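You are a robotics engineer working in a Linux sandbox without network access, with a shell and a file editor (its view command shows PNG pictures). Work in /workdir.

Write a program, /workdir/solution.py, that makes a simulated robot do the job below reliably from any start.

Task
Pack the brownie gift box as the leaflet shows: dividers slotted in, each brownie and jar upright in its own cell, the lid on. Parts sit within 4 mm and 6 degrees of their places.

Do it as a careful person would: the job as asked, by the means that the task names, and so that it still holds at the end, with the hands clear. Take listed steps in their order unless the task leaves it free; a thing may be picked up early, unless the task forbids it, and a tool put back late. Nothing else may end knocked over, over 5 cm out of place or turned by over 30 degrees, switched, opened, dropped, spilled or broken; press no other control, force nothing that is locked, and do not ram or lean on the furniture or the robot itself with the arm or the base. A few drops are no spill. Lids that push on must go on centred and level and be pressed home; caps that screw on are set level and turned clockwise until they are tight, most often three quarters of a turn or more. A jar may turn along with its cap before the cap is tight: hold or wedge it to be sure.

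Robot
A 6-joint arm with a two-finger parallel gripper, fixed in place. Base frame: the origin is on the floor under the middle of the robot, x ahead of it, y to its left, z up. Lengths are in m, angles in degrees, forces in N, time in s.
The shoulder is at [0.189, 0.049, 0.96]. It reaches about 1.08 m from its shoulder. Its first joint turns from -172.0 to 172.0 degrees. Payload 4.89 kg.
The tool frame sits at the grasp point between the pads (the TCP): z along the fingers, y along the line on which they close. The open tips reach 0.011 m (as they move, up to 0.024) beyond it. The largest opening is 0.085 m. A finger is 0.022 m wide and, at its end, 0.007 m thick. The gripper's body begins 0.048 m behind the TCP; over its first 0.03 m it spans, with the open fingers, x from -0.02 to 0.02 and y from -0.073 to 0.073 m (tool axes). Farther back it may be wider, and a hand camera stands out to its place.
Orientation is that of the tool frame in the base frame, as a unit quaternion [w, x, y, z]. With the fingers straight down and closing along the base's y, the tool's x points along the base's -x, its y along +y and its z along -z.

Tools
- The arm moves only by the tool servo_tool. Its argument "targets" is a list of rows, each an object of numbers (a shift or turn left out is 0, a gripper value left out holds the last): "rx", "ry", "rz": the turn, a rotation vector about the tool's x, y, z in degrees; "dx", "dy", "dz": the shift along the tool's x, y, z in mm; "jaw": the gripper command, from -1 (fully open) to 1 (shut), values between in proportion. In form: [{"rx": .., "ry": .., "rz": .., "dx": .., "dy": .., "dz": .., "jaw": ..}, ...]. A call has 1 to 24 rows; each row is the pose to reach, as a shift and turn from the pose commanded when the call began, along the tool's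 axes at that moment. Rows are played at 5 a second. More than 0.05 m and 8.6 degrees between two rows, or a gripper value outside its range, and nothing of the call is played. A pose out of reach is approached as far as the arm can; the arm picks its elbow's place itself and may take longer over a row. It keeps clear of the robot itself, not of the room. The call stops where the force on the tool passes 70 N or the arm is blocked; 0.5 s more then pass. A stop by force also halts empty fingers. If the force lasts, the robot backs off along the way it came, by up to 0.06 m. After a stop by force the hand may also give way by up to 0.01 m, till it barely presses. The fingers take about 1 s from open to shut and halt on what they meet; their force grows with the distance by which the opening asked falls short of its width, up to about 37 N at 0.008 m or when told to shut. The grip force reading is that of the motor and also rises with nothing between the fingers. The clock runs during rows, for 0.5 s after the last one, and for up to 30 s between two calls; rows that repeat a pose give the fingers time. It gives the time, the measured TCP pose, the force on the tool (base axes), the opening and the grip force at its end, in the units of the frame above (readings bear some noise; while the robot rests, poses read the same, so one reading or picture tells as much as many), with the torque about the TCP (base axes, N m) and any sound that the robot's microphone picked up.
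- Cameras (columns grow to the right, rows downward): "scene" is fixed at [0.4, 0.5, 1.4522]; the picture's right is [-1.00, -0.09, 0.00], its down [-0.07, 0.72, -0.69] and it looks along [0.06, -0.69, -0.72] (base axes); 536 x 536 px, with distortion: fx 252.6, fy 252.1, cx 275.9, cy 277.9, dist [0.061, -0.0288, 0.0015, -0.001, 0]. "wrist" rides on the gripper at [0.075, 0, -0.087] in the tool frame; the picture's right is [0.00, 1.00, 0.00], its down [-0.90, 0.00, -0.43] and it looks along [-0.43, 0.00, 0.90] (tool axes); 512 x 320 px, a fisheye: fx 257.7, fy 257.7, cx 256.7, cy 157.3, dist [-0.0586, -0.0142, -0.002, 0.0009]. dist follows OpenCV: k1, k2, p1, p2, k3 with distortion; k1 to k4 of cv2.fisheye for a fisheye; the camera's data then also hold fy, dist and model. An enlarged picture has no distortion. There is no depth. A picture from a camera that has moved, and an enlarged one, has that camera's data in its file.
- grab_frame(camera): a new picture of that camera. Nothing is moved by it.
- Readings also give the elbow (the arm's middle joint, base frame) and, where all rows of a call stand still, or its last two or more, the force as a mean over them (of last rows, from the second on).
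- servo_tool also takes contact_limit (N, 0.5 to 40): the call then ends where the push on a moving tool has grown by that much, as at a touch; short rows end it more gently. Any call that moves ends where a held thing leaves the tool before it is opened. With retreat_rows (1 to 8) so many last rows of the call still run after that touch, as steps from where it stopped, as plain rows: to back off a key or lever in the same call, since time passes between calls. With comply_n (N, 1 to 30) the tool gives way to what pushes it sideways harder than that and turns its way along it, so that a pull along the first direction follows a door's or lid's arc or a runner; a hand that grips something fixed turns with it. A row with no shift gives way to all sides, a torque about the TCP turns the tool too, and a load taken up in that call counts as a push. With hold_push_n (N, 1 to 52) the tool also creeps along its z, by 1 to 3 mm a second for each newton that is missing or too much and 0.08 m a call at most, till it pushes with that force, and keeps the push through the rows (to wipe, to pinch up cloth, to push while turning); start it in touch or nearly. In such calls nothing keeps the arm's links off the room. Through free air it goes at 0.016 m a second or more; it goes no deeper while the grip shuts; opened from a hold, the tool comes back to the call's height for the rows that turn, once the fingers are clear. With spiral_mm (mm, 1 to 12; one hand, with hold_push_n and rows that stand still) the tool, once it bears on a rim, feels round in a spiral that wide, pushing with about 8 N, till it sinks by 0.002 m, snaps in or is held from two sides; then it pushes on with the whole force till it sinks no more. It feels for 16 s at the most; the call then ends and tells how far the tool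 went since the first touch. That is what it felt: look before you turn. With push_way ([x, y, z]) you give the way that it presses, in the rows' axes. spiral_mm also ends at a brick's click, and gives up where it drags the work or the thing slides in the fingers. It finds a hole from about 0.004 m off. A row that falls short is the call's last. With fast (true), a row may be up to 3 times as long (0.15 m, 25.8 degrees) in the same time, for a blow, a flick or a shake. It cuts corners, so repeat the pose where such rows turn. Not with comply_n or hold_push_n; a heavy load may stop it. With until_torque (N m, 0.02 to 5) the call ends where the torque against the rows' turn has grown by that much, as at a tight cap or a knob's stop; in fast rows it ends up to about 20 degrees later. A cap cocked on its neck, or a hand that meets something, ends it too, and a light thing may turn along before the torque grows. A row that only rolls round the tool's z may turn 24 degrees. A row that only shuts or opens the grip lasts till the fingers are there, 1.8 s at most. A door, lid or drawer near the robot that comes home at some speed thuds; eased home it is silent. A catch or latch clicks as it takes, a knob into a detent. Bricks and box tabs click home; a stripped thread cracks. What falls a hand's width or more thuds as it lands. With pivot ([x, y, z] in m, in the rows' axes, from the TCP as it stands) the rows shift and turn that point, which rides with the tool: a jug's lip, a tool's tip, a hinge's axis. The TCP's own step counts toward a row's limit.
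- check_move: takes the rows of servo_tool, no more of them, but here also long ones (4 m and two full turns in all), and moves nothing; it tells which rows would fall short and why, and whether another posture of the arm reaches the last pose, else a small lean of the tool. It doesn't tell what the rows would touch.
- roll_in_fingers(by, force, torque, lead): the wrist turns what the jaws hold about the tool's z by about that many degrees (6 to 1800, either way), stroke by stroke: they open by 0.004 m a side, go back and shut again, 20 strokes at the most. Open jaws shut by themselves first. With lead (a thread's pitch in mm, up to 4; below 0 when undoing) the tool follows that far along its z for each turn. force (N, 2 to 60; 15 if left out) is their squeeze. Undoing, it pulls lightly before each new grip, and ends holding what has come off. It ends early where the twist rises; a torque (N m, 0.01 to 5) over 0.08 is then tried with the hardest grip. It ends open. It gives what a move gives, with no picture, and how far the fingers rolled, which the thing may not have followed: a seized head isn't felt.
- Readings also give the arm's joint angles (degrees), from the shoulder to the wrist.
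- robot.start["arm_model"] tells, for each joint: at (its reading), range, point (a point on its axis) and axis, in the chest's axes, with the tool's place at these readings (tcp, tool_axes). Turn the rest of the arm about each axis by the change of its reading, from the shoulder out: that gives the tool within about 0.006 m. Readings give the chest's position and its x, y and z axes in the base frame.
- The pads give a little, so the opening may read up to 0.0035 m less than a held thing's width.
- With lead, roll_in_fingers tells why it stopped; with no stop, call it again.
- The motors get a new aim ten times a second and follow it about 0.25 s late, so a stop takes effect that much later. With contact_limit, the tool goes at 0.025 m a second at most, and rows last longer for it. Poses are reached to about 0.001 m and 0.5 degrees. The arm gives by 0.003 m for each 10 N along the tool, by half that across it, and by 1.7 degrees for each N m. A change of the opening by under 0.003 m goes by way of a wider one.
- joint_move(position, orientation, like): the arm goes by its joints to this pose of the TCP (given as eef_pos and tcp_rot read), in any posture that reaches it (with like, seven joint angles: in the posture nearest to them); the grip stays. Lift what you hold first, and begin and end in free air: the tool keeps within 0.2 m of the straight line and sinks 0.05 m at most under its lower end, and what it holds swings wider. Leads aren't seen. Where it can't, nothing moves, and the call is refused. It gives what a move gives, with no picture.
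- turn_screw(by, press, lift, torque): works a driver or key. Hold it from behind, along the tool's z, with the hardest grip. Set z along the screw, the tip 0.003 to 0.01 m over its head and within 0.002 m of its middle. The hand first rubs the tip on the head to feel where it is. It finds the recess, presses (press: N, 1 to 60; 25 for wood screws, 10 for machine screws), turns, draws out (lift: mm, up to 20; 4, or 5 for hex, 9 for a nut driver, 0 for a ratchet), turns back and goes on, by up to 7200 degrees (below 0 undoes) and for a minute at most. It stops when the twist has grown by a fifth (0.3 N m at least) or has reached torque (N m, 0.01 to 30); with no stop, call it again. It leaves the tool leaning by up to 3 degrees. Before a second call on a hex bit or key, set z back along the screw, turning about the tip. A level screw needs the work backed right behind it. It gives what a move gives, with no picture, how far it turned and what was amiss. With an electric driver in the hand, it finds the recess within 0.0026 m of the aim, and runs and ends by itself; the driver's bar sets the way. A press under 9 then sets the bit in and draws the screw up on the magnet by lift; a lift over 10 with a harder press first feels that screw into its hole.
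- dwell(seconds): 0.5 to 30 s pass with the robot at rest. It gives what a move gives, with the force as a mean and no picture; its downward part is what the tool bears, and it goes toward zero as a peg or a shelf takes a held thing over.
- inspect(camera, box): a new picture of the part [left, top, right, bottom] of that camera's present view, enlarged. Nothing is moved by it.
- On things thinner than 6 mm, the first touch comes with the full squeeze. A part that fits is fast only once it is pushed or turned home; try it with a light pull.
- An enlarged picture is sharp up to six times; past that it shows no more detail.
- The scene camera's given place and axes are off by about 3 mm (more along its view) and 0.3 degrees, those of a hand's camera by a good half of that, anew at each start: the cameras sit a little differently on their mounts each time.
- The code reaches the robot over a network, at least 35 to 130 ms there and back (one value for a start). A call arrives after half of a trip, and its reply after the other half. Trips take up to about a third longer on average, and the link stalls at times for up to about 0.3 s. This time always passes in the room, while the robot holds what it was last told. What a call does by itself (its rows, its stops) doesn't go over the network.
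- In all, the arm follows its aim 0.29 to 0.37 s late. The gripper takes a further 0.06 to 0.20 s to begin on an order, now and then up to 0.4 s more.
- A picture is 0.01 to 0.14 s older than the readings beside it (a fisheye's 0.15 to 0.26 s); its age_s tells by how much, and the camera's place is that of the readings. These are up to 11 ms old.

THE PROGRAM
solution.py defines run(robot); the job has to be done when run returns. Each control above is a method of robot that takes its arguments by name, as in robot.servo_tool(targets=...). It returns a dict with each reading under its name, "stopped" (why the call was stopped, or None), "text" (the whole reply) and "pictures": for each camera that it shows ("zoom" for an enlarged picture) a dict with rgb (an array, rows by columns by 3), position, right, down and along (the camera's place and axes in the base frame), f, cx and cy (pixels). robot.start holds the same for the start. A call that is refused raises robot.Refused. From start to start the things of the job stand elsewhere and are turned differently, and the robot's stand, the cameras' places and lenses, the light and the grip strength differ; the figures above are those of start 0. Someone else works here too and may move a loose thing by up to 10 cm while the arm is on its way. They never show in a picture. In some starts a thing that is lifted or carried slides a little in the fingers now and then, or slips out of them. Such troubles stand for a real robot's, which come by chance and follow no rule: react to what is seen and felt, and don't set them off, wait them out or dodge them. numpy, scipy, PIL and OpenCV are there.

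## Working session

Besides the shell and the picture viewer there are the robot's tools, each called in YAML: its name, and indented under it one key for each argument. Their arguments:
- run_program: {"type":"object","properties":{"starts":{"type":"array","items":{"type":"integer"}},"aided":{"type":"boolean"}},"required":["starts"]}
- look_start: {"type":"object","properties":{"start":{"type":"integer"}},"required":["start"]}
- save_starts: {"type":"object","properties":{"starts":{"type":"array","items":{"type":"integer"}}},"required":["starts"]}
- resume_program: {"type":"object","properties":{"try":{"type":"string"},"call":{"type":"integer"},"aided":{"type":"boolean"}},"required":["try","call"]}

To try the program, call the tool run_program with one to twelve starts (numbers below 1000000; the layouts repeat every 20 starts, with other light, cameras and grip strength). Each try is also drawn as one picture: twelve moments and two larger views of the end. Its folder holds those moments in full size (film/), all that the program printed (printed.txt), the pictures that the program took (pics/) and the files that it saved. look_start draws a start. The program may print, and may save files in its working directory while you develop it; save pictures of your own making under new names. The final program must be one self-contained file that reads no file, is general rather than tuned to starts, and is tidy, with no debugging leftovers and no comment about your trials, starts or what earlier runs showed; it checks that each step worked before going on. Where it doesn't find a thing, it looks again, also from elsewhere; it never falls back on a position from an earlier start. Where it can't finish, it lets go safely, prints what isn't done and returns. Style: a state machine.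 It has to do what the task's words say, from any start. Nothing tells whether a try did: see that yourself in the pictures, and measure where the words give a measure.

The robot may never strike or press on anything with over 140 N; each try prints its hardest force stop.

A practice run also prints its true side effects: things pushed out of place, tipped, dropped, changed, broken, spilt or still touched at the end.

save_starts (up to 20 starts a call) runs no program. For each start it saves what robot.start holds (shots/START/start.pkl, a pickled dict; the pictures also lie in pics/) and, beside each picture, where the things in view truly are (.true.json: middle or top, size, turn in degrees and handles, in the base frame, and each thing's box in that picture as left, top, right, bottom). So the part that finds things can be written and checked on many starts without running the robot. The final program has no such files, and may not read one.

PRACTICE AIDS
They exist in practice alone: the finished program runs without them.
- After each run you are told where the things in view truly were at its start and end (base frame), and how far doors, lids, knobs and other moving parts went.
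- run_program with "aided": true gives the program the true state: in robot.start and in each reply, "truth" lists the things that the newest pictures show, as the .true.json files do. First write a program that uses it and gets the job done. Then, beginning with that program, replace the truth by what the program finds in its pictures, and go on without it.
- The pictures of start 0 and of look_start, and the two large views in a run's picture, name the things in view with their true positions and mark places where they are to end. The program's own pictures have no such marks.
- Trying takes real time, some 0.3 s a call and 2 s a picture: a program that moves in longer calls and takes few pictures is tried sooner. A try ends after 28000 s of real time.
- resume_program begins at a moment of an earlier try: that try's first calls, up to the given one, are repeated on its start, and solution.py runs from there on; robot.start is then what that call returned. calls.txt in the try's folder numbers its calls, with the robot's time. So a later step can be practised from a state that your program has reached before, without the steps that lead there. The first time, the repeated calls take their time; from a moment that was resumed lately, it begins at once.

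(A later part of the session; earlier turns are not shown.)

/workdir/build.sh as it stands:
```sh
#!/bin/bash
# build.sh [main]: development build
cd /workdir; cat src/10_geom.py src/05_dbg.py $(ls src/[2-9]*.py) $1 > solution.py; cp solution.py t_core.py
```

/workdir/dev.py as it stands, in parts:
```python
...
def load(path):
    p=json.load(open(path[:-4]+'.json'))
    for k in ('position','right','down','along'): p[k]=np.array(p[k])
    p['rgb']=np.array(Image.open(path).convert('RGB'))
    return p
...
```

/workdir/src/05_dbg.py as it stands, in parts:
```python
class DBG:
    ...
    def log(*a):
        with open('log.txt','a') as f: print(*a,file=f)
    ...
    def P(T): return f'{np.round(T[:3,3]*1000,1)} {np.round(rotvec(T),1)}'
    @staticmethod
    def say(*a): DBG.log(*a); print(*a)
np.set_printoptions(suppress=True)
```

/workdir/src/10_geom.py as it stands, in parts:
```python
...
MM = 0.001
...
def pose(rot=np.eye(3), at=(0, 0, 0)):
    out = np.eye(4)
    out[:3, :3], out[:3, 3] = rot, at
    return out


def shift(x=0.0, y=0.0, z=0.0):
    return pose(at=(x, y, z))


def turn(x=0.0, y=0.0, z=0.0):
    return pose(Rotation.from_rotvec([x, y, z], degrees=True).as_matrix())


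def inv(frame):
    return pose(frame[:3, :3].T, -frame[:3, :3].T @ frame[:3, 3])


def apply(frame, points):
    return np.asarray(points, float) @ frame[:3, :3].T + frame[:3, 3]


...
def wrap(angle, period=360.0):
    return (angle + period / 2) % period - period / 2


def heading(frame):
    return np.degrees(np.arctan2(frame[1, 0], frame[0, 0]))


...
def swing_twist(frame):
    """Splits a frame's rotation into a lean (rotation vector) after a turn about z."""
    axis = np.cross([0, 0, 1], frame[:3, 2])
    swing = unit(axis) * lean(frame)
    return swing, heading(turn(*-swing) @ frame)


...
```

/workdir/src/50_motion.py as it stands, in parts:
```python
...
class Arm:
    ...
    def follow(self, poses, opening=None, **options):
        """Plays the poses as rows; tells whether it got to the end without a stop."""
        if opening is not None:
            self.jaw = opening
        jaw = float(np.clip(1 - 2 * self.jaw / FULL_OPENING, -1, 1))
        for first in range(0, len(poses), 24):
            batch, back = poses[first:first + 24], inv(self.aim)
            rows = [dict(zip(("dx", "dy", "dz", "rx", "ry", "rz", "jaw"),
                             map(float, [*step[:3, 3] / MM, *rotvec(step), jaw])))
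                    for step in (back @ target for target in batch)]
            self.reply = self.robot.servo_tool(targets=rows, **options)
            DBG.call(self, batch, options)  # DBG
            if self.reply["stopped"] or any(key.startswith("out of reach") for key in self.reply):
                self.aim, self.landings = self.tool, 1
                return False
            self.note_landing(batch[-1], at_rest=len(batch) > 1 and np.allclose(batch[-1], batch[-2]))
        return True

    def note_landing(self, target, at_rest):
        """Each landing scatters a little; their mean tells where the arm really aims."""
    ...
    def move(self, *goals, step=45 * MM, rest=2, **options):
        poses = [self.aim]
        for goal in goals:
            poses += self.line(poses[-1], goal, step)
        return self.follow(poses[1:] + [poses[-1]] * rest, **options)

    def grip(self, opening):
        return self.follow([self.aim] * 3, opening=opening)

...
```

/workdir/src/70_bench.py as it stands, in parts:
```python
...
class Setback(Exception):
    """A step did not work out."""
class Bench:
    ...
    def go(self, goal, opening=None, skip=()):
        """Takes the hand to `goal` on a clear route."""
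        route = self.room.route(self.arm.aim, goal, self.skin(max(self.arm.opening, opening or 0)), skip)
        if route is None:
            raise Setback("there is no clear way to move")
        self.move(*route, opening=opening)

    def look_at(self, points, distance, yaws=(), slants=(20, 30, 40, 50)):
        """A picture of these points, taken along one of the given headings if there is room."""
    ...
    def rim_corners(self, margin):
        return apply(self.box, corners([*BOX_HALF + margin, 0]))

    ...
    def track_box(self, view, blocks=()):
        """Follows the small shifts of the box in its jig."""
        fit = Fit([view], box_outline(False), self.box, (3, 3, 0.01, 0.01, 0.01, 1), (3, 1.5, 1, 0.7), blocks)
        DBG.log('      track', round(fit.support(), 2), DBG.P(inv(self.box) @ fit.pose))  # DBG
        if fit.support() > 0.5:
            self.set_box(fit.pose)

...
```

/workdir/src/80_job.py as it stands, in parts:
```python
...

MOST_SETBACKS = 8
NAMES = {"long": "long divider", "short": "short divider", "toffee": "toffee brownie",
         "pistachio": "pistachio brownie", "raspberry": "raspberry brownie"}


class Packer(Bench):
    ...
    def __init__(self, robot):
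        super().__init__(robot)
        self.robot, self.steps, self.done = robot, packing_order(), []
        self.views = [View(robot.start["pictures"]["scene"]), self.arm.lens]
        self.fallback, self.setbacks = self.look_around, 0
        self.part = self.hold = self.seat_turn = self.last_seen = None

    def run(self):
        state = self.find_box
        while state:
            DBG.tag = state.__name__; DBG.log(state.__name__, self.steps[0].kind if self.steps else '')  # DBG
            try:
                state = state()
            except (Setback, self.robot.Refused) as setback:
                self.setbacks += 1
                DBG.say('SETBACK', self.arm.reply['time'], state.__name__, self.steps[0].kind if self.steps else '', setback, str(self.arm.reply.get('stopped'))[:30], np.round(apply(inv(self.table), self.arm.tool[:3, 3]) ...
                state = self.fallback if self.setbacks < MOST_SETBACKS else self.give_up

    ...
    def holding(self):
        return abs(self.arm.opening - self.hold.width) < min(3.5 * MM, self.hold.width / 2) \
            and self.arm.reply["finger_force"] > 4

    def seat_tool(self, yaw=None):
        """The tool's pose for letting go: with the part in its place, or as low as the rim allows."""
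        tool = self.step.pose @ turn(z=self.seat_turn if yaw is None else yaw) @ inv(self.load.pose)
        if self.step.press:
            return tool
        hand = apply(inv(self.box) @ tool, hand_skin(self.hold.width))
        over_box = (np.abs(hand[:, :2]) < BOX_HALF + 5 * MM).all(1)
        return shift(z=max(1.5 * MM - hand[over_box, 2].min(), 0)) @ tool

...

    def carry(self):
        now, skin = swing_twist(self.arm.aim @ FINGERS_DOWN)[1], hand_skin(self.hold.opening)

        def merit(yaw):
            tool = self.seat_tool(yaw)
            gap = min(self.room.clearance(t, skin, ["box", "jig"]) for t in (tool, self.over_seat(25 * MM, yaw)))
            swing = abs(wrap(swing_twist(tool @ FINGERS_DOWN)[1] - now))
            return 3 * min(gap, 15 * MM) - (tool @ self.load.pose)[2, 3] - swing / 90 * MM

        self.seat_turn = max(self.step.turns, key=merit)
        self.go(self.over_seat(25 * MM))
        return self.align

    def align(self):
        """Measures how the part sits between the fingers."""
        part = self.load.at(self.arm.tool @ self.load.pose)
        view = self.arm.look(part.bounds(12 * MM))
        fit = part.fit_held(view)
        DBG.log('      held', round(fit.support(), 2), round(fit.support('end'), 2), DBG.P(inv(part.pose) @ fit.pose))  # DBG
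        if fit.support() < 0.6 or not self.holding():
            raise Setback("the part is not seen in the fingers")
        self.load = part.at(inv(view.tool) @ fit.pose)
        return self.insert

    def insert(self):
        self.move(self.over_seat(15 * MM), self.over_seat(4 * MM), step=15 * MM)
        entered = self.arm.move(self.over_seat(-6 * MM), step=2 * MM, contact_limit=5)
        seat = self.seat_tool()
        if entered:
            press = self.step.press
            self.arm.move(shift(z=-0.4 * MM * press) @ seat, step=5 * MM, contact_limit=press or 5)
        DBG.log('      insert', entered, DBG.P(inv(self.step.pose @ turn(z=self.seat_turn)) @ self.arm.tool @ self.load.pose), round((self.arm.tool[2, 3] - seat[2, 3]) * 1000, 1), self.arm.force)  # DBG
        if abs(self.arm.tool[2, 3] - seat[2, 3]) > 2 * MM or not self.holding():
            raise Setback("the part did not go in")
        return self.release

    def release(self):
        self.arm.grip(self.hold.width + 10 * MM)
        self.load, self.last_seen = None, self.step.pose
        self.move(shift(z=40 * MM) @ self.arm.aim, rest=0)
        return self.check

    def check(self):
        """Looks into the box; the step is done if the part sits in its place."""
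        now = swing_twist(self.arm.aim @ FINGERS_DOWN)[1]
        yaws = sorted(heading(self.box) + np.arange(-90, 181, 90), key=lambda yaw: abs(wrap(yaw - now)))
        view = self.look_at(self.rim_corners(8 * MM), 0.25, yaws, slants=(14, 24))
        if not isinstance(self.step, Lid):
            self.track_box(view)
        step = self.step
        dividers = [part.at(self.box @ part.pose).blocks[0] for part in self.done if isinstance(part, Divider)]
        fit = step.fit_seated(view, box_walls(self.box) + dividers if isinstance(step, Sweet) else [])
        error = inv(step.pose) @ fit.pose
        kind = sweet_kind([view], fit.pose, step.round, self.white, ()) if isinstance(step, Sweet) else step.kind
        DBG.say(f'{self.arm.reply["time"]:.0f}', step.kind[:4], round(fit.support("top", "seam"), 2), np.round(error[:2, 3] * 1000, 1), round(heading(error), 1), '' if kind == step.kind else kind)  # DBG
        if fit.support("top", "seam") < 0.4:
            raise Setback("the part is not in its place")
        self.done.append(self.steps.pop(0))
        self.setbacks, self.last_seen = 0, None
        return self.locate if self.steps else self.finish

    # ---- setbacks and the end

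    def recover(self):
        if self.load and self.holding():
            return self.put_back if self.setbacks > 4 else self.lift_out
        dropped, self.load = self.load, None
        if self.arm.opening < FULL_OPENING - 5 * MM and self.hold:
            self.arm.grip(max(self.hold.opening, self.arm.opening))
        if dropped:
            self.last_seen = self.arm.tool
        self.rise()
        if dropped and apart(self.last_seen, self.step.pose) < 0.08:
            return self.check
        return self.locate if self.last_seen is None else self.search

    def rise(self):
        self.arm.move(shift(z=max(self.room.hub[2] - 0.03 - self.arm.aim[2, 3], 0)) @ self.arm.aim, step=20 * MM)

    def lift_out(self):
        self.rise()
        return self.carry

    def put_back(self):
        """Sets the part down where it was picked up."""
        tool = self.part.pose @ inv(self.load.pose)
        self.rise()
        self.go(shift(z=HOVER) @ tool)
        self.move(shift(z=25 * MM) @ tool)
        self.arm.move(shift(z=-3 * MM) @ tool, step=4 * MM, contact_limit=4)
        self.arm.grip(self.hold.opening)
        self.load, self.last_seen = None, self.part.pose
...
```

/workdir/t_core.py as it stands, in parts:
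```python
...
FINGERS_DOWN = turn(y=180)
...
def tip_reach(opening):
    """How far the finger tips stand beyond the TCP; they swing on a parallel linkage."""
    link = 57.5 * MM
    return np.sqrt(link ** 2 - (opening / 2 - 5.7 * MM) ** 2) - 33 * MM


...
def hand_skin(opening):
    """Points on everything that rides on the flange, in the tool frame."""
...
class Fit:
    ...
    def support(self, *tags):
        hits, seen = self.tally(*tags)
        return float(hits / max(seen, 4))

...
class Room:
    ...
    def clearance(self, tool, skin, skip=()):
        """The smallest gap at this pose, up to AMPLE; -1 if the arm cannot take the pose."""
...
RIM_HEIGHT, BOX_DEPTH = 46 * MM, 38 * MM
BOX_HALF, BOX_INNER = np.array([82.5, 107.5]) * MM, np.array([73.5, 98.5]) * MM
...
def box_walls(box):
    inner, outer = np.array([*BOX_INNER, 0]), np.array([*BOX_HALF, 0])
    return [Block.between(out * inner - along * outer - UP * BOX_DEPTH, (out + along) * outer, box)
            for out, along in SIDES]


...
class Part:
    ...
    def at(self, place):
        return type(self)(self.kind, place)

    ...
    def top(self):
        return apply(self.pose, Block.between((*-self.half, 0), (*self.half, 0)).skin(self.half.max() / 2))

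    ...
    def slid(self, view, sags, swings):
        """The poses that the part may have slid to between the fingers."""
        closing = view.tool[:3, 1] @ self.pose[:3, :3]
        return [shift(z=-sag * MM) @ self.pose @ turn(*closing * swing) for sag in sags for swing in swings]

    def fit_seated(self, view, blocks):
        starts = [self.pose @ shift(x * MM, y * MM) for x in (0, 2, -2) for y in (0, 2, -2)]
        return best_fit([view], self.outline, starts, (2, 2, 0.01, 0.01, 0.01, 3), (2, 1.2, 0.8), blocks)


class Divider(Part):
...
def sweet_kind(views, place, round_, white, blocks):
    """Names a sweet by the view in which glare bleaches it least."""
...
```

```bash
cd /workdir && python - <<'E'
s=open('src/80_job.py').read()
a=s.index('    def seat_tool('); b=s.index('    def carry(')
s=s[:a]+'''    def seat_tool(self, yaw):
        """The tool's pose with the load in its place, turned by `yaw`."""
        return self.step.pose @ turn(z=yaw) @ inv(self.load.pose)

    def over_seat(self, yaw, height):
        """The tool's pose with the load over its place and its foot this high above the rim."""
        return shift(z=height - self.steps[0].pose[2, 3] + self.load.height) @ self.seat_tool(yaw)

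    def release_tool(self, yaw):
        """The tool's pose for letting go. The fingers do not fit into a cell and stop just above it."""
        tool = self.seat_tool(yaw)
        if not isinstance(self.step, Sweet):
            return tool
        hand = np.vstack([apply(inv(self.box) @ tool, hand_skin(self.hold.width + gap)) for gap in (0, RELEASE_GAP)])
        hand = hand[(np.abs(hand[:, :2]) < BOX_HALF + 5 * MM).all(1)]
        tops = np.where((np.abs(hand[:, :2]) < BOX_INNER - 2 * MM).all(1), Divider.height - BOX_DEPTH, 0)
        return shift(z=max((tops - hand[:, 2]).max() + 1.2 * MM, 0)) @ tool

'''+s[b:]
s=s.replace('''            tool = self.seat_tool(yaw)
            gap = min(self.room.clearance(t, skin, ["box", "jig"]) for t in (tool, self.over_seat(25 * MM, yaw)))''','''            tool = self.release_tool(yaw)
            gap = min(self.room.clearance(t, skin, ["box", "jig"]) for t in (tool, self.over_seat(yaw, 25 * MM)))''')
s=s.replace("self.go(self.over_seat(25 * MM))","self.go(self.over_seat(self.seat_turn, 25 * MM))")
s=s.replace('''        self.load = part.at(inv(view.tool) @ fit.pose)
        return self.insert
''','''        self.load = part.at(inv(view.tool) @ fit.pose)
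        if isinstance(part, Divider):
            self.track_box(view, part.blocks)
        return self.insert
''')
a=s.index('    def insert('); b=s.index('    # ---- setbacks')
s=s[:a]+'''    def insert(self):
        """Feels the part into its opening, then presses it home or lowers it as far as it goes."""
        yaw, press = self.seat_turn, self.step.press
        self.move(self.over_seat(yaw, 15 * MM), self.over_seat(yaw, 4 * MM), step=15 * MM)
        entered = self.arm.move(self.over_seat(yaw, -6 * MM), step=2 * MM, contact_limit=5)
        goal = self.release_tool(yaw)
        if entered:
            self.arm.move(shift(z=-GIVE * 1.3 * press) @ goal, step=5 * MM, contact_limit=press or 5)
        DBG.log('      insert', entered, DBG.P(inv(self.step.pose @ turn(z=self.seat_turn)) @ self.arm.tool @ self.load.pose), round((self.arm.tool[2, 3] - goal[2, 3]) * 1000, 1), self.arm.force)  # DBG
        if abs(self.arm.tool[2, 3] - goal[2, 3]) > 2.5 * MM or not self.holding():
            raise Setback("the part did not go in")
        return self.release

    def release(self):
        self.arm.grip(self.hold.width + RELEASE_GAP)
        self.load, self.last_seen = None, self.step.pose
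        self.move(shift(z=40 * MM) @ self.arm.aim, rest=0)
        return self.check

    def check(self):
        """Looks into the box, from several sides if need be; the step is done if the part sits right."""
        now = swing_twist(self.arm.aim @ FINGERS_DOWN)[1]
        yaws = sorted(heading(self.box) + np.arange(-90, 181, 90), key=lambda yaw: abs(wrap(yaw - now)))
        for attempt in range(3):
            view = self.look_at(self.rim_corners(8 * MM), 0.25, yaws[attempt:], (14 + 5 * attempt, 30))
            if self.see_seated(view):
                break
        else:
            raise Setback("the part is not in its place")
        error = inv(self.step.pose) @ self.part.pose
        if isinstance(self.part, Sweet) and self.nudges < 3:
            if np.linalg.norm(error[:3, 3]) > 2.3 * MM or abs(heading(error)) > 3.5:
                return self.centre
        if np.linalg.norm(error[:3, 3]) > 4 * MM or abs(heading(error)) > 6:
            raise Setback("the part sits askew")
        self.done.append(self.steps.pop(0))
        self.setbacks, self.nudges, self.last_seen = 0, 0, None
        return self.locate if self.steps else self.finish

    def see_seated(self, view):
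        """Measures the box and the part that is due in it; tells whether that part is there."""
        if not isinstance(self.step, Lid):
            self.track_box(view)
        step, blocks, named = self.step, [], True
        if isinstance(step, Sweet):
            dividers = [part.at(self.box @ part.pose) for part in self.done if isinstance(part, Divider)]
            blocks = box_walls(self.box) + [divider.blocks[0] for divider in dividers]
        fit = step.fit_seated(view, blocks)
        if isinstance(step, Sweet):
            named = sweet_kind([view], fit.pose, step.round, self.white, ()) == step.kind
        DBG.say(f'{self.arm.reply["time"]:.0f}', step.kind[:4], f'{fit.support("top", "seam"):.1f}', *np.round((inv(step.pose) @ fit.pose)[:2, 3] * 1000, 1), round(heading(inv(step.pose) @ fit.pose)), '' if named else 'UNNAMED', end='; ')  # DBG
        self.part = step.at(fit.pose)
        return named and fit.support("top", "seam") > 0.45

    def centre(self):
        """Draws a sweet to the middle of its cell with a light touch of the shut fingers on its top."""
        self.nudges += 1
        yaw = swing_twist(self.arm.aim @ FINGERS_DOWN)[1] - heading(self.part.pose)
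        touch = turn(z=90 * round(yaw / 90)) @ shift(z=tip_reach(0)) @ FINGERS_DOWN
        self.go(shift(z=20 * MM) @ self.part.pose @ touch, 0.0)
        self.move(shift(z=1.5 * MM) @ self.part.pose @ touch, step=6 * MM, contact_limit=3)
        self.arm.follow([self.arm.aim] * 6, hold_push_n=4)
        self.arm.move(self.step.pose @ inv(self.part.pose) @ self.arm.aim, step=MM, hold_push_n=4)
        self.move(shift(z=40 * MM) @ self.arm.aim, step=20 * MM, rest=0)
        return self.check

'''+s[b:]
s=s.replace('''        self.rise()
        return self.carry

''','''        self.rise()
        return self.level if isinstance(self.load, Divider) and self.setbacks % 2 == 0 else self.carry

    def level(self):
        """Stands a divider on the box's near wall and takes a new grip, in case it has slid."""
        wall = self.box @ shift(-(BOX_HALF[0] + BOX_INNER[0]) / 2, 0, Divider.height) @ turn(z=90)
        now = swing_twist(self.arm.aim @ FINGERS_DOWN)[1]
        upright = inv(self.hold.tool(shut=True))
        tool = min((wall @ turn(z=yaw) @ inv(upright) for yaw in self.load.turns),
                   key=lambda tool: abs(wrap(swing_twist(tool @ FINGERS_DOWN)[1] - now)))
        self.go(shift(z=30 * MM) @ tool)
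        self.arm.move(tool, step=4 * MM, contact_limit=4)
        self.arm.grip(self.hold.width + 3.5 * MM)
        self.move(tool, step=4 * MM, contact_limit=8)
        self.arm.grip(0)
        self.load = self.load.at(shift(z=self.arm.tool[2, 3] - tool[2, 3]) @ upright)
        self.move(shift(z=25 * MM) @ self.arm.aim, step=15 * MM, rest=0)
        return self.carry

''')
s=s.replace("self.fallback, self.setbacks = self.look_around, 0","self.fallback, self.setbacks, self.nudges = self.look_around, 0, 0")
s=s.replace("MOST_SETBACKS = 8\n","MOST_SETBACKS = 8\nRELEASE_GAP = 10 * MM\nGIVE = 0.3 * MM  # by how much the arm gives for each newton along the tool\n")
s=s.replace("return self.put_back if self.setbacks > 4 else self.lift_out","return self.put_back if self.setbacks == 5 else self.lift_out")
s=s.replace("DBG.say('SETBACK',","DBG.say('\\nSETBACK',")
open('src/80_job.py','w').write(s)
s=open('src/50_motion.py').read()
s=s.replace('''            self.note_landing(batch[-1], at_rest=len(batch) > 1 and np.allclose(batch[-1], batch[-2]))
''','''            self.note_landing(batch[-1], at_rest=len(batch) > 1 and np.allclose(batch[-1], batch[-2]))
            if "hold_push_n" in options:
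                self.aim, self.landings = self.tool, 1
''')
open('src/50_motion.py','w').write(s)
s=open('src/05_dbg.py').read()
s=s.replace("def say(*a): DBG.log(*a); print(*a)","def say(*a,**k): DBG.log(*a); print(*a,**k)")
open('src/05_dbg.py','w').write(s)
s=open('src/70_bench.py').read()
s=s.replace("(3, 3, 0.01, 0.01, 0.01, 1), (3, 1.5, 1, 0.7), blocks)","(3, 3, 0.01, 0.01, 0.01, 0.5), (3, 1.5, 1, 0.7), blocks)")
open('src/70_bench.py','w').write(s)
E
./build.sh && python -c "import t_core"
```

```text
(no output)
```

run_program:
  starts: [21,24,26,38]

```text
start 21: the program ran to its end; ended at 779 s after 417 calls; force stops 0; side effects: none; picture: runs/012_start21/film.png
truly, at the start (base frame, m): long gold divider middle [0.682, 0.172, 0.762], turned -5.0 degrees; long gold divider middle [0.679, 0.136, 0.762], turned -5.0 degrees; short gold divider middle [0.676, 0.101, 0.762], turned -5.0 degrees; short gold divider middle [0.673, 0.065, 0.762], turned -5.0 degrees; short gold divider middle [0.669, 0.029, 0.762], turned -5.0 degrees; toffee sauce jar middle [0.694, -0.498, 0.763], turned 4.0 degrees; toffee sauce jar middle [0.572, -0.303, 0.76], turned 134.0 degrees; toffee brownie middle [0.731, -0.337, 0.761], turned 180.0 degrees; toffee brownie middle [0.536, -0.473, 0.755], turned 115.0 degrees; toffee brownie middle [0.55, -0.033, 0.755], turned 139.0 degrees; toffee brownie middle [0.772, -0.569, 0.755], turned -94.0 degrees; pistachio brownie middle [0.659, -0.294, 0.76], turned -104.0 degrees; pistachio brownie middle [0.854, -0.378, 0.761], turned -39.0 degrees; raspberry brownie middle [0.716, -0.425, 0.761], turned 84.0 degrees; raspberry brownie middle [0.952, -0.54, 0.755], turned 85.0 degrees; blondie middle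 [0.847, -0.048, 0.755], turned -143.0 degrees
truly, at the end (base frame, m): long gold divider middle [0.685, -0.14, 0.765], turned -91.0 degrees; long gold divider middle [0.735, -0.14, 0.765], turned -90.0 degrees; short gold divider middle [0.71, -0.14, 0.765], turned 0.0 degrees; short gold divider middle [0.71, -0.19, 0.765], turned 0.0 degrees; short gold divider middle [0.711, -0.091, 0.765], turned 0.0 degrees; toffee sauce jar middle [0.71, -0.165, 0.765], turned 10.0 degrees; toffee sauce jar middle [0.712, -0.114, 0.765], turned 134.0 degrees; toffee brownie middle [0.76, -0.116, 0.763], turned 178.0 degrees; toffee brownie middle [0.66, -0.165, 0.763], turned 89.0 degrees; toffee brownie middle [0.712, -0.064, 0.763], turned 88.0 degrees; toffee brownie middle [0.71, -0.215, 0.763], turned -92.0 degrees; pistachio brownie middle [0.76, -0.164, 0.763], turned 178.0 degrees; pistachio brownie middle [0.662, -0.116, 0.763], turned -90.0 degrees; raspberry brownie middle [0.761, -0.065, 0.763], turned 87.0 degrees; raspberry brownie middle [0.658, -0.215, 0.763], turned 89.0 degrees; blondie middle [0.662, -0.065, 0.763], turned 176.0 degrees

SETBACK 86.5 insert long the part did not go in stopped in row 9: the force on [-25.  22.  84.]
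102 long 0.7 2.5 -2.5 0 ; 132 long 0.6 -1.2 -0.5 0 ; 159 shor 0.8 -1.0 -0.4 0 ; 186 shor 0.9 -1.2 -0.4 0 ; 211 shor 0.9 0.4 -0.4 0 ; 236 jar 0.8 0.9 1.4 0 ; 262 jar 0.9 -0.5 0.2 0 ; 287 toff 0.9 -0.9 -1.1 -2 ; 312 toff 1.0 -0.1 0.4 0 ; 338 toff 0.7 -0.4 1.4 -2 UNNAMED; 342 toff 0.9 1.4 1.2 -2 ; 
SETBACK 355.4 carry toffee a move was cut short stopped in row 1: the held thi [  70. -421.  114.]
387 toff 1.0 -1.3 0.5 -1 ; 413 pist 0.7 -0.4 2.4 -1 ; 426 pist 0.6 -0.0 1.8 0 ; 452 pist 0.8 1.8 1.8 0 ; 464 pist 0.7 -2.4 -0.1 -1 ; 476 pist 0.8 1.4 -0.1 0 ; 502 rasp 0.6 -0.2 1.0 0 ; 531 rasp 0.9 -2.2 -0.3 -1 ; 557 blon 0.7 -1.4 -0.4 0 ; 582 blon 0.8 1.4 0.9 -4 ; 594 blon 0.7 0.9 0.6 -4 ; 606 blon 0.7 0.8 0.7 -4 ; 619 blon 0.6 0.8 0.6 -4 ; 
SETBACK 637.1 grasp lid the fingers did not close on the part None [310. 267.  44.]

SETBACK 653.0 locate lid the box must be [left, top, right, bottom] None [308. 258. 119.]

SETBACK 670.2 grasp lid the fingers did not close on the part None [309. 268.  46.]

SETBACK 687.3 grasp lid the fingers did not close on the part None [308. 268.  46.]

SETBACK 703.7 grasp lid the fingers did not close on the part None [308. 268.  46.]

SETBACK 714.7 locate lid the box must be [left, top, right, bottom] None [308. 257. 119.]

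SETBACK 732.2 grasp lid the fingers did not close on the part None [308. 268.  45.]

SETBACK 761.7 insert lid the part did not go in stopped in row 6: the force on [-11.   1.  99.]
Not done: lid

start 24: the program ran to its end; ended at 968 s after 498 calls; force stops 0; side effects: none; picture: runs/012_start24/film.png
truly, at the start (base frame, m): long gold divider middle [0.666, 0.308, 0.762], turned -19.0 degrees; long gold divider middle [0.654, 0.274, 0.762], turned -19.0 degrees; short gold divider middle [0.642, 0.24, 0.762], turned -19.0 degrees; short gold divider middle [0.631, 0.206, 0.762], turned -19.0 degrees; short gold divider middle [0.619, 0.172, 0.762], turned -19.0 degrees; toffee sauce jar middle [0.761, -0.434, 0.761], turned 105.0 degrees; toffee sauce jar middle [0.506, -0.164, 0.757], turned -80.0 degrees; toffee brownie middle [0.481, -0.295, 0.755], turned -51.0 degrees; toffee brownie middle [0.666, -0.252, 0.761], turned 180.0 degrees; toffee brownie middle [0.603, -0.322, 0.761], turned -108.0 degrees; toffee brownie middle [0.505, -0.418, 0.755], turned 46.0 degrees; pistachio brownie middle [0.811, -0.354, 0.761], turned -7.0 degrees; pistachio brownie middle [0.917, -0.429, 0.755], turned 79.0 degrees; raspberry brownie middle [0.718, -0.332, 0.761], turned 28.0 degrees; raspberry brownie middle [0.632, -0.457, 0.755], turned -117.0 degrees; blondie middle [0.821, 0.046, 0.755], turned -23.0 degrees
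truly, at the end (base frame, m): long gold divider middle [0.636, -0.041, 0.765], turned -90.0 degrees; long gold divider middle [0.686, -0.041, 0.765], turned -90.0 degrees; short gold divider middle [0.661, -0.041, 0.765], turned 0.0 degrees; short gold divider middle [0.661, -0.091, 0.765], turned 0.0 degrees; short gold divider middle [0.661, 0.01, 0.765], turned 0.0 degrees; toffee sauce jar middle [0.662, -0.066, 0.765], turned 101.0 degrees; toffee sauce jar middle [0.662, -0.016, 0.765], turned -78.0 degrees; toffee brownie middle [0.661, -0.116, 0.763], turned 1.0 degrees; toffee brownie middle [0.712, -0.016, 0.763], turned -178.0 degrees; toffee brownie middle [0.612, -0.066, 0.763], turned -91.0 degrees; toffee brownie middle [0.662, 0.035, 0.763], turned 0.0 degrees; pistachio brownie middle [0.711, -0.066, 0.763], turned 0.0 degrees; pistachio brownie middle [0.61, -0.014, 0.763], turned -179.0 degrees; raspberry brownie middle [0.711, 0.034, 0.763], turned 86.0 degrees; raspberry brownie middle [0.612, -0.116, 0.763], turned -90.0 degrees; blondie middle [0.611, 0.034, 0.763], turned -1.0 degrees

SETBACK 85.5 insert long the part did not go in stopped in row 8: the force on [-24.  30.  87.]
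101 long 0.9 1.4 -0.1 0 ; 
SETBACK 123.3 insert long the part did not go in stopped in row 8: the force on [26. 22. 63.]

SETBACK 133.4 insert long the part did not go in stopped in row 8: the force on [26. 24. 62.]

SETBACK 153.3 insert long the part did not go in stopped in row 8: the force on [25. 25. 85.]
169 long 0.8 -0.3 -0.5 0 ; 
SETBACK 187.6 insert short the part did not go in stopped in row 6: the force on [ 1.  1. 87.]

SETBACK 194.4 insert short the part did not go in stopped in row 7: the force on [-3.  0. 87.]
226 shor 0.9 -0.3 0.1 0 ; 
SETBACK 243.8 insert short the part did not go in stopped in row 7: the force on [ -4. -50.  87.]
260 shor 0.9 -1.3 -0.4 0 ; 286 shor 0.9 -0.0 0.1 0 ; 310 jar 0.7 0.6 0.1 0 ; 338 jar 0.9 2.2 1.2 0 ; 351 jar 0.9 1.0 0.1 0 ; 
SETBACK 359.4 grasp toffee the fingers did not close on the part None [   5. -211.   47.]
393 toff 0.9 0.7 -0.0 1 ; 418 toff 1.0 -2.2 -0.6 0 ; 430 toff 1.0 0.7 -0.2 0 ; 457 toff 0.8 -0.9 2.2 0 UNNAMED; 462 toff 1.0 0.9 0.7 0 ; 496 toff 0.8 1.1 -0.3 0 UNNAMED; 506 toff 0.9 0.0 0.0 0 ; 
SETBACK 520.3 carry pistachio a move was cut short stopped in row 8: the held thi [ 74. -94. 115.]
558 pist 0.8 1.9 0.9 -1 ; 593 pist 0.9 -1.3 1.4 1 ; 619 rasp 1.0 0.2 -0.2 -4 ; 631 rasp 1.0 0.3 -0.1 -4 ; 643 rasp 1.0 0.3 -0.1 -4 ; 655 rasp 1.0 0.3 -0.1 -4 ; 682 rasp 1.0 0.5 0.5 1 ; 708 blon 0.7 -0.6 -1.1 0 ; 
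SETBACK 733.6 search blondie the part is nowhere to be seen None [-53. 280. 242.]

SETBACK 744.3 locate blondie the part is not where it was None [140.  85. 110.]
776 blon 0.7 -0.5 1.9 -1 UNNAMED; 785 blon 0.8 -0.5 -0.0 -1 UNNAMED; 793 blon 0.9 -0.4 -0.3 -2 UNNAMED; 
SETBACK 792.9 check blondie the part is not in its place None [-13.  -1. 202.]

SETBACK 828.5 search blondie the part is nowhere to be seen None [ 146. -248.  241.]

SETBACK 862.8 search blondie the part is nowhere to be seen None [ 139. -271.  243.]

SETBACK 896.6 search blondie the part is nowhere to be seen None [ 139. -271.  242.]

SETBACK 930.7 search blondie the part is nowhere to be seen None [ 146. -290.  242.]

SETBACK 964.5 search blondie the part is nowhere to be seen None [ 146. -249.  241.]
Not done: blondie, lid

start 26: the program ran to its end; ended at 445 s after 202 calls; force stops 0; side effects: none; picture: runs/012_start26/film.png
truly, at the start (base frame, m): long gold divider middle [0.612, 0.129, 0.762], turned 1.0 degrees; long gold divider middle [0.613, 0.093, 0.762], turned 1.0 degrees; short gold divider middle [0.614, 0.057, 0.762], turned 1.0 degrees; short gold divider middle [0.615, 0.021, 0.762], turned 1.0 degrees; short gold divider middle [0.616, -0.015, 0.762], turned 1.0 degrees; toffee sauce jar middle [0.518, -0.169, 0.757], turned -98.0 degrees; toffee sauce jar middle [0.66, -0.572, 0.763], turned -79.0 degrees; toffee brownie middle [0.55, -0.586, 0.759], turned 17.0 degrees; toffee brownie middle [0.491, -0.232, 0.755], turned -19.0 degrees; toffee brownie middle [0.528, -0.335, 0.758], turned 96.0 degrees; toffee brownie middle [0.478, -0.526, 0.755], turned 93.0 degrees; pistachio brownie middle [0.489, -0.437, 0.755], turned 1.0 degrees; pistachio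 brownie middle [0.829, -0.54, 0.761], turned 93.0 degrees; raspberry brownie middle [0.655, -0.446, 0.761], turned 8.0 degrees; raspberry brownie middle [0.752, -0.338, 0.76], turned 140.0 degrees; blondie middle [0.888, -0.606, 0.755], turned -164.0 degrees
truly, at the end (base frame, m): long gold divider middle [0.636, -0.189, 0.765], turned 90.0 degrees; long gold divider middle [0.686, -0.189, 0.765], turned 90.0 degrees; short gold divider middle [0.612, 0.057, 0.762], turned 2.0 degrees; short gold divider middle [0.661, -0.189, 0.765], turned 0.0 degrees; short gold divider middle [0.662, -0.24, 0.765], turned 0.0 degrees; toffee sauce jar middle [0.518, -0.169, 0.757], turned -98.0 degrees; toffee sauce jar middle [0.66, -0.572, 0.763], turned -79.0 degrees; toffee brownie middle [0.55, -0.586, 0.759], turned 17.0 degrees; toffee brownie middle [0.491, -0.232, 0.755], turned -19.0 degrees; toffee brownie middle [0.528, -0.335, 0.758], turned 96.0 degrees; toffee brownie middle [0.478, -0.526, 0.755], turned 93.0 degrees; pistachio brownie middle [0.489, -0.437, 0.755], turned 1.0 degrees; pistachio brownie middle [0.829, -0.54, 0.761], turned 93.0 degrees; raspberry brownie middle [0.655, -0.446, 0.761], turned 8.0 degrees; raspberry brownie middle [0.752, -0.338, 0.76], turned 140.0 degrees; blondie middle [0.888, -0.606, 0.755], turned -164.0 degrees
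96 long 0.7 -0.1 0.1 0 ; 
SETBACK 112.6 align long the part is not seen in the fingers None [ 23. -24. 113.]
128 long 0.8 -1.5 -0.5 0 ; 
SETBACK 141.2 grasp short a move was cut short stopped in row 6: the held thi [-48. 249. 115.]
174 shor 0.9 0.2 0.3 0 ; 202 shor 0.9 0.9 -0.3 0 ; 
SETBACK 226.8 search short the part is nowhere to be seen None [-51. 280. 240.]

SETBACK 255.1 search short the part is nowhere to be seen None [-51. 281. 241.]

SETBACK 286.3 search short the part is nowhere to be seen None [-44. 261. 243.]

SETBACK 317.6 search short the part is nowhere to be seen None [-45. 304. 241.]

SETBACK 346.7 search short the part is nowhere to be seen None [-52. 278. 241.]

SETBACK 375.1 search short the part is nowhere to be seen None [-51. 280. 238.]

SETBACK 408.4 search short the part is nowhere to be seen None [-43. 259. 240.]

SETBACK 439.9 search short the part is nowhere to be seen None [-46. 301. 241.]
Not done: short divider, jar, jar, toffee brownie, toffee brownie, toffee brownie, toffee brownie, pistachio brownie, pistachio brownie, raspberry brownie, raspberry brownie, blondie, blondie, lid

start 38: the program ran to its end; ended at 722 s after 389 calls; force stops 0; side effects: none; picture: runs/012_start38/film.png
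truly, at the start (base frame, m): long gold divider middle [0.581, 0.279, 0.762], turned 34.0 degrees; long gold divider middle [0.601, 0.249, 0.762], turned 34.0 degrees; short gold divider middle [0.622, 0.22, 0.762], turned 34.0 degrees; short gold divider middle [0.642, 0.19, 0.762], turned 34.0 degrees; short gold divider middle [0.662, 0.16, 0.762], turned 34.0 degrees; toffee sauce jar middle [0.486, -0.247, 0.757], turned 48.0 degrees; toffee sauce jar middle [0.643, -0.219, 0.763], turned -95.0 degrees; toffee brownie middle [0.57, -0.458, 0.755], turned 172.0 degrees; toffee brownie middle [0.5, 0.044, 0.755], turned 129.0 degrees; toffee brownie middle [0.5, -0.469, 0.755], turned -61.0 degrees; toffee brownie middle [0.83, -0.347, 0.761], turned 41.0 degrees; pistachio brownie middle [0.753, -0.284, 0.761], turned 89.0 degrees; pistachio brownie middle [0.528, -0.359, 0.76], turned 90.0 degrees; raspberry brownie middle [0.571, -0.268, 0.761], turned 93.0 degrees; raspberry brownie middle [0.501, -0.107, 0.755], turned -145.0 degrees; blondie middle [0.89, -0.43, 0.755], turned 58.0 degrees
truly, at the end (base frame, m): long gold divider middle [0.635, -0.041, 0.765], turned 90.0 degrees; long gold divider middle [0.685, -0.041, 0.765], turned 90.0 degrees; short gold divider middle [0.661, -0.041, 0.765], turned 0.0 degrees; short gold divider middle [0.66, -0.091, 0.765], turned 0.0 degrees; short gold divider middle [0.661, 0.009, 0.765], turned -180.0 degrees; toffee sauce jar middle [0.661, -0.067, 0.765], turned 49.0 degrees; toffee sauce jar middle [0.661, -0.016, 0.765], turned -96.0 degrees; toffee brownie middle [0.661, 0.034, 0.763], turned 178.0 degrees; toffee brownie middle [0.711, -0.017, 0.763], turned 88.0 degrees; toffee brownie middle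 [0.661, -0.115, 0.763], turned -95.0 degrees; toffee brownie middle [0.611, -0.066, 0.763], turned 0.0 degrees; pistachio brownie middle [0.612, -0.016, 0.763], turned 90.0 degrees; pistachio brownie middle [0.709, -0.067, 0.763], turned 0.0 degrees; raspberry brownie middle [0.711, 0.034, 0.763], turned 178.0 degrees; raspberry brownie middle [0.61, -0.117, 0.763], turned 179.0 degrees; blondie middle [0.61, 0.034, 0.763], turned 89.0 degrees
99 long 0.8 -1.1 0.5 0 ; 125 long 0.8 1.5 0.1 0 ; 151 shor 1.0 0.2 -0.4 0 ; 
SETBACK 168.7 insert short the part did not go in stopped in row 7: the force on [ -2. -50.  85.]
184 shor 0.9 -0.5 -0.2 0 ; 
SETBACK 204.0 insert short the part did not go in stopped in row 7: the force on [ 1. 50. 85.]
220 shor 1.0 0.5 -0.0 0 ; 244 jar 0.8 -1.7 2.6 0 ; 257 jar 0.8 0.8 0.1 0 ; 
SETBACK 281.6 search jar the part is nowhere to be seen None [-52. 280. 239.]

SETBACK 309.1 search jar the part is nowhere to be seen None [-52. 281. 239.]
348 jar 0.9 0.3 -1.3 0 ; 374 toff 0.9 -0.5 -1.0 -2 ; 399 toff 1.0 1.0 0.0 0 ; 427 toff 0.8 1.2 1.5 -1 UNNAMED; 431 toff 0.9 1.2 -0.2 -2 ; 460 toff 0.8 0.5 0.5 -5 ; 472 toff 0.8 0.7 0.3 -2 ; 498 pist 0.8 -1.0 -0.1 0 ; 523 pist 0.8 -2.4 -2.0 1 ; 536 pist 0.7 -0.7 0.4 0 ; 562 rasp 0.8 0.4 -0.4 -2 ; 586 rasp 0.8 -0.7 3.0 -1 ; 599 rasp 1.0 -0.6 -2.6 -1 ; 612 rasp 0.7 -0.6 -1.3 -1 ; 636 blon 0.8 -0.3 -2.2 0 ; 663 blon 0.8 -0.4 0.6 -1 ; 
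SETBACK 676.0 carry lid there is no clear way to move None [285. 335. 118.]

SETBACK 677.7 carry lid there is no clear way to move None [285. 335. 118.]

SETBACK 679.4 carry lid there is no clear way to move None [285. 335. 118.]

SETBACK 681.1 carry lid there is no clear way to move None [285. 335. 118.]

SETBACK 682.8 carry lid there is no clear way to move None [285. 335. 118.]

SETBACK 704.9 carry lid there is no clear way to move None [286. 336. 118.]

SETBACK 706.7 carry lid there is no clear way to move None [286. 336. 118.]

SETBACK 708.4 carry lid there is no clear way to move None [286. 336. 118.]
Not done: lid
```

```bash
cd /workdir; for s in 21 24 26 38; do stat -c '%y' runs/012_start$s/solution.py runs/012_start$s/log.txt | cut -c12-19 | tr '\n' ' '; echo; done; for s in 24 38; do echo == $s; grep -E "CAL" runs/012_start$s/log.txt; awk '/^locate jar/{exit} {print}' runs/012_start$s/log.txt | grep -E "^      (held|track|insert)|^check|^level" | sed 's/  */ /g; s/\[ /[/g' | cut -c1-75 | awk '/held/{printf "\n"} {printf "%s |",$0}' ; echo; done
```

```text
21:53:45 22:04:23 
21:53:45 22:07:20 
21:53:44 22:00:54 
21:53:44 22:03:44 
== 24
      CAL 0.94 0.94 [659.3 -39.9 785. ] [-0.  -0.  -0.1] [-0.2 -1.1  3. ] [-0.1 -0.2  0.1]

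 held 0.85 0.0 [4. -1.4 -0. ] [-0. 0. -0.4] | track 0.9 [0. 0.2 0. ] [0. -0. 0.1] | insert False [0.1 0.4 37.2] [-0. 0.4 -0.2] 37.4 [0.2 -1.5 1.9] |
 held 0.94 0.97 [-4. -0.1 0. ] [0. 0. -0.] | track 0.91 [-0. -0.1 0. ] [0. -0. -0.1] | insert True [0.6 0.6 -0.4] [-0. 0.2 0.4] -0.4 [-2.9 -0.3 9.4] |check long | track 0.96 [0.9 -0. -0. ] [0. -0. 0.1] |
 held 0.97 1.0 [-2.6 -1.4 0. ] [-0. 0. -0.] | track 0.88 [-0.2 0. 0. ] [-0. 0. 0.] | insert True [1.5 1. 14. ] [0.2 -1.4 -0. ] 13.5 [0.1 2.5 1.7] |
 held 0.99 1.0 [0.4 0.3 0. ] [-0. -0. 0.] | track 0.85 [-0.4 -0.6 -0. ] [-0. -0. 0.1] | insert True [-0.3 0.6 12.7] [-0.2 0.1 -0.2] 12.7 [-0.7 0.3 2.1] |level long |
 held 0.97 1.0 [0.2 0.2 0. ] [0. 0. -0.2] | track 0.86 [-0.6 0.9 0. ] [0. 0. 0.] | insert False [0.5 0.2 36. ] [0.4 -0.8 0. ] 35.6 [1.1 -0.4 2.1] |
 held 0.98 1.0 [2.8 0.3 0. ] [0. 0. -0.1] | track 0.86 [0.8 -1. 0. ] [0. 0. -0.2] | insert True [-0.4 0.9 -0.7] [-0.3 0.1 -0. ] -0.7 [-2.3 1.8 9.4] |check long | track 0.94 [0.7 0.3 0. ] [-0. -0. -0.1] |
 held 0.86 0.5 [-1.8 0.3 -0. ] [-0. -0. -0.2] | track 0.98 [-0.3 -0.1 -0. ] [-0. 0. 0.] | insert False [-0.2 0.6 38.2] [0.8 0. -0. ] 38.2 [-1.8 -0.2 1.1] |
 held 0.85 0.5 [4.9 -0.1 -0. ] [0. -0. 0.] | track 0.98 [0.2 -0.3 -0. ] [0. 0. -0.] | insert False [0. -0.1 38. ] [0.1 0.5 -0.1] 38.0 [0.6 -0.1 2.2] |level short |
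 held 0.91 0.99 [-0.2 -0.4 0. ] [-0. -0. -0.] | track 0.98 [-0.3 -0.2 -0. ] [-0. 0. 0.] | insert True [-0.2 0.1 -0.1] [0.2 -0. -0.1] -0.1 [0.3 1.9 9.2] |check short | track 1.0 [0.2 0.2 -0. ] [-0. 0. -0.1] |
 held 0.86 0.5 [2.4 -0.6 -0. ] [0. 0. 0.1] | track 0.96 [0.1 -0.1 0. ] [0. -0. -0.] | insert False [-0.7 0.2 36.8] [0.3 0.3 -0.1] 36.8 [-1.2 0.1 1.8] |
 held 0.88 0.73 [-1.7 0.1 0. ] [-0. -0. 0.] | track 0.97 [-0. -0.2 0. ] [0. -0. -0.] | insert True [0.2 -0.3 -0.8] [0. -0. 0.] -0.8 [-2. 1.2 10.8] |check short | track 1.0 [-0.3 0.1 -0. ] [-0. 0. 0.1] |
 held 0.87 0.9 [0.9 0.1 -0. ] [-0. 0. 0.] | track 1.0 [0. -0.3 -0. ] [-0. 0. -0.] | insert True [0.7 0.2 -0.2] [-0.1 -0. 0.1] -0.2 [-3. 1.3 10.5] |check short | track 1.0 [0.2 0.3 0. ] [0. -0. 0.] |
== 38
      CAL 0.95 1.0 [660.8 -40.6 785.6] [-0.   0.  -0.4] [-0.4  0.2 -0.3] [ 0.  -0.1  0.3]

 held 0.94 1.0 [1.2 -0.4 0. ] [-0. -0. -0.6] | track 0.99 [-0.3 -0. -0. ] [-0. 0. -0.] | insert True [-0.4 0.5 -0.7] [0.1 -0.2 -0.2] -0.6 [-1.2 -0.1 9.9] |check long | track 0.96 [0.2 -0.4 0. ] [-0. 0. -0.1] |
 held 0.93 1.0 [2.2 -0.9 0. ] [-0. -0. -0.5] | track 0.92 [-0.1 0.5 -0. ] [-0. -0. -0.] | insert True [0.1 0.2 0.2] [0.1 -0. -0.1] 0.2 [0.5 0.5 1. ] |check long | track 0.97 [0.1 -1. -0. ] [0. -0. 0.1] |
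 held 0.95 1.0 [0.5 -0.6 0. ] [0. 0. -0.4] | track 0.99 [-0.1 0.1 -0. ] [-0. 0. -0.] | insert True [0.4 -0.5 -0.2] [-0.2 0.2 0.1] -0.2 [0.1 0.1 1.4] |check short | track 0.99 [0. -0.2 -0. ] [-0. 0. -0.] |
 held 0.85 0.5 [2.5 0.2 0. ] [-0. 0. -0.3] | track 0.97 [0.5 0. -0. ] [-0. -0. 0.] | insert False [0.3 -0.2 35.5] [0.1 -0.1 -0. ] 35.5 [0.3 -0.1 -0.7] |
 held 0.89 0.72 [-2. 0.2 0. ] [0. 0. -0.] | track 0.97 [-0.8 0.3 -0. ] [-0. -0. -0.] | insert True [-0.3 -0.1 -0.3] [0.2 0. -0. ] -0.3 [-2.5 0.8 10.7] |check short | track 0.99 [-0.3 -0.5 -0. ] [-0. 0. -0.] |
 held 0.8 0.5 [2.1 0.1 0. ] [0. 0. -0.3] | track 0.99 [-0.5 -0.1 -0. ] [0. 0. 0.] | insert False [-0.3 0.1 36.3] [-0. 0.2 0. ] 36.3 [0.2 1.1 0.1] |
 held 0.83 0.5 [-0.4 0.3 -0. ] [0. 0. -0.] | track 0.99 [0.4 0.2 -0. ] [-0. 0. -0.1] | insert True [-0.3 -0.1 0.6] [-0.1 0.1 0.1] 0.6 [-0.8 -0.1 10.5] |check short | track 0.99 [0.9 0.2 -0. ] [-0. 0. -0.] |
```

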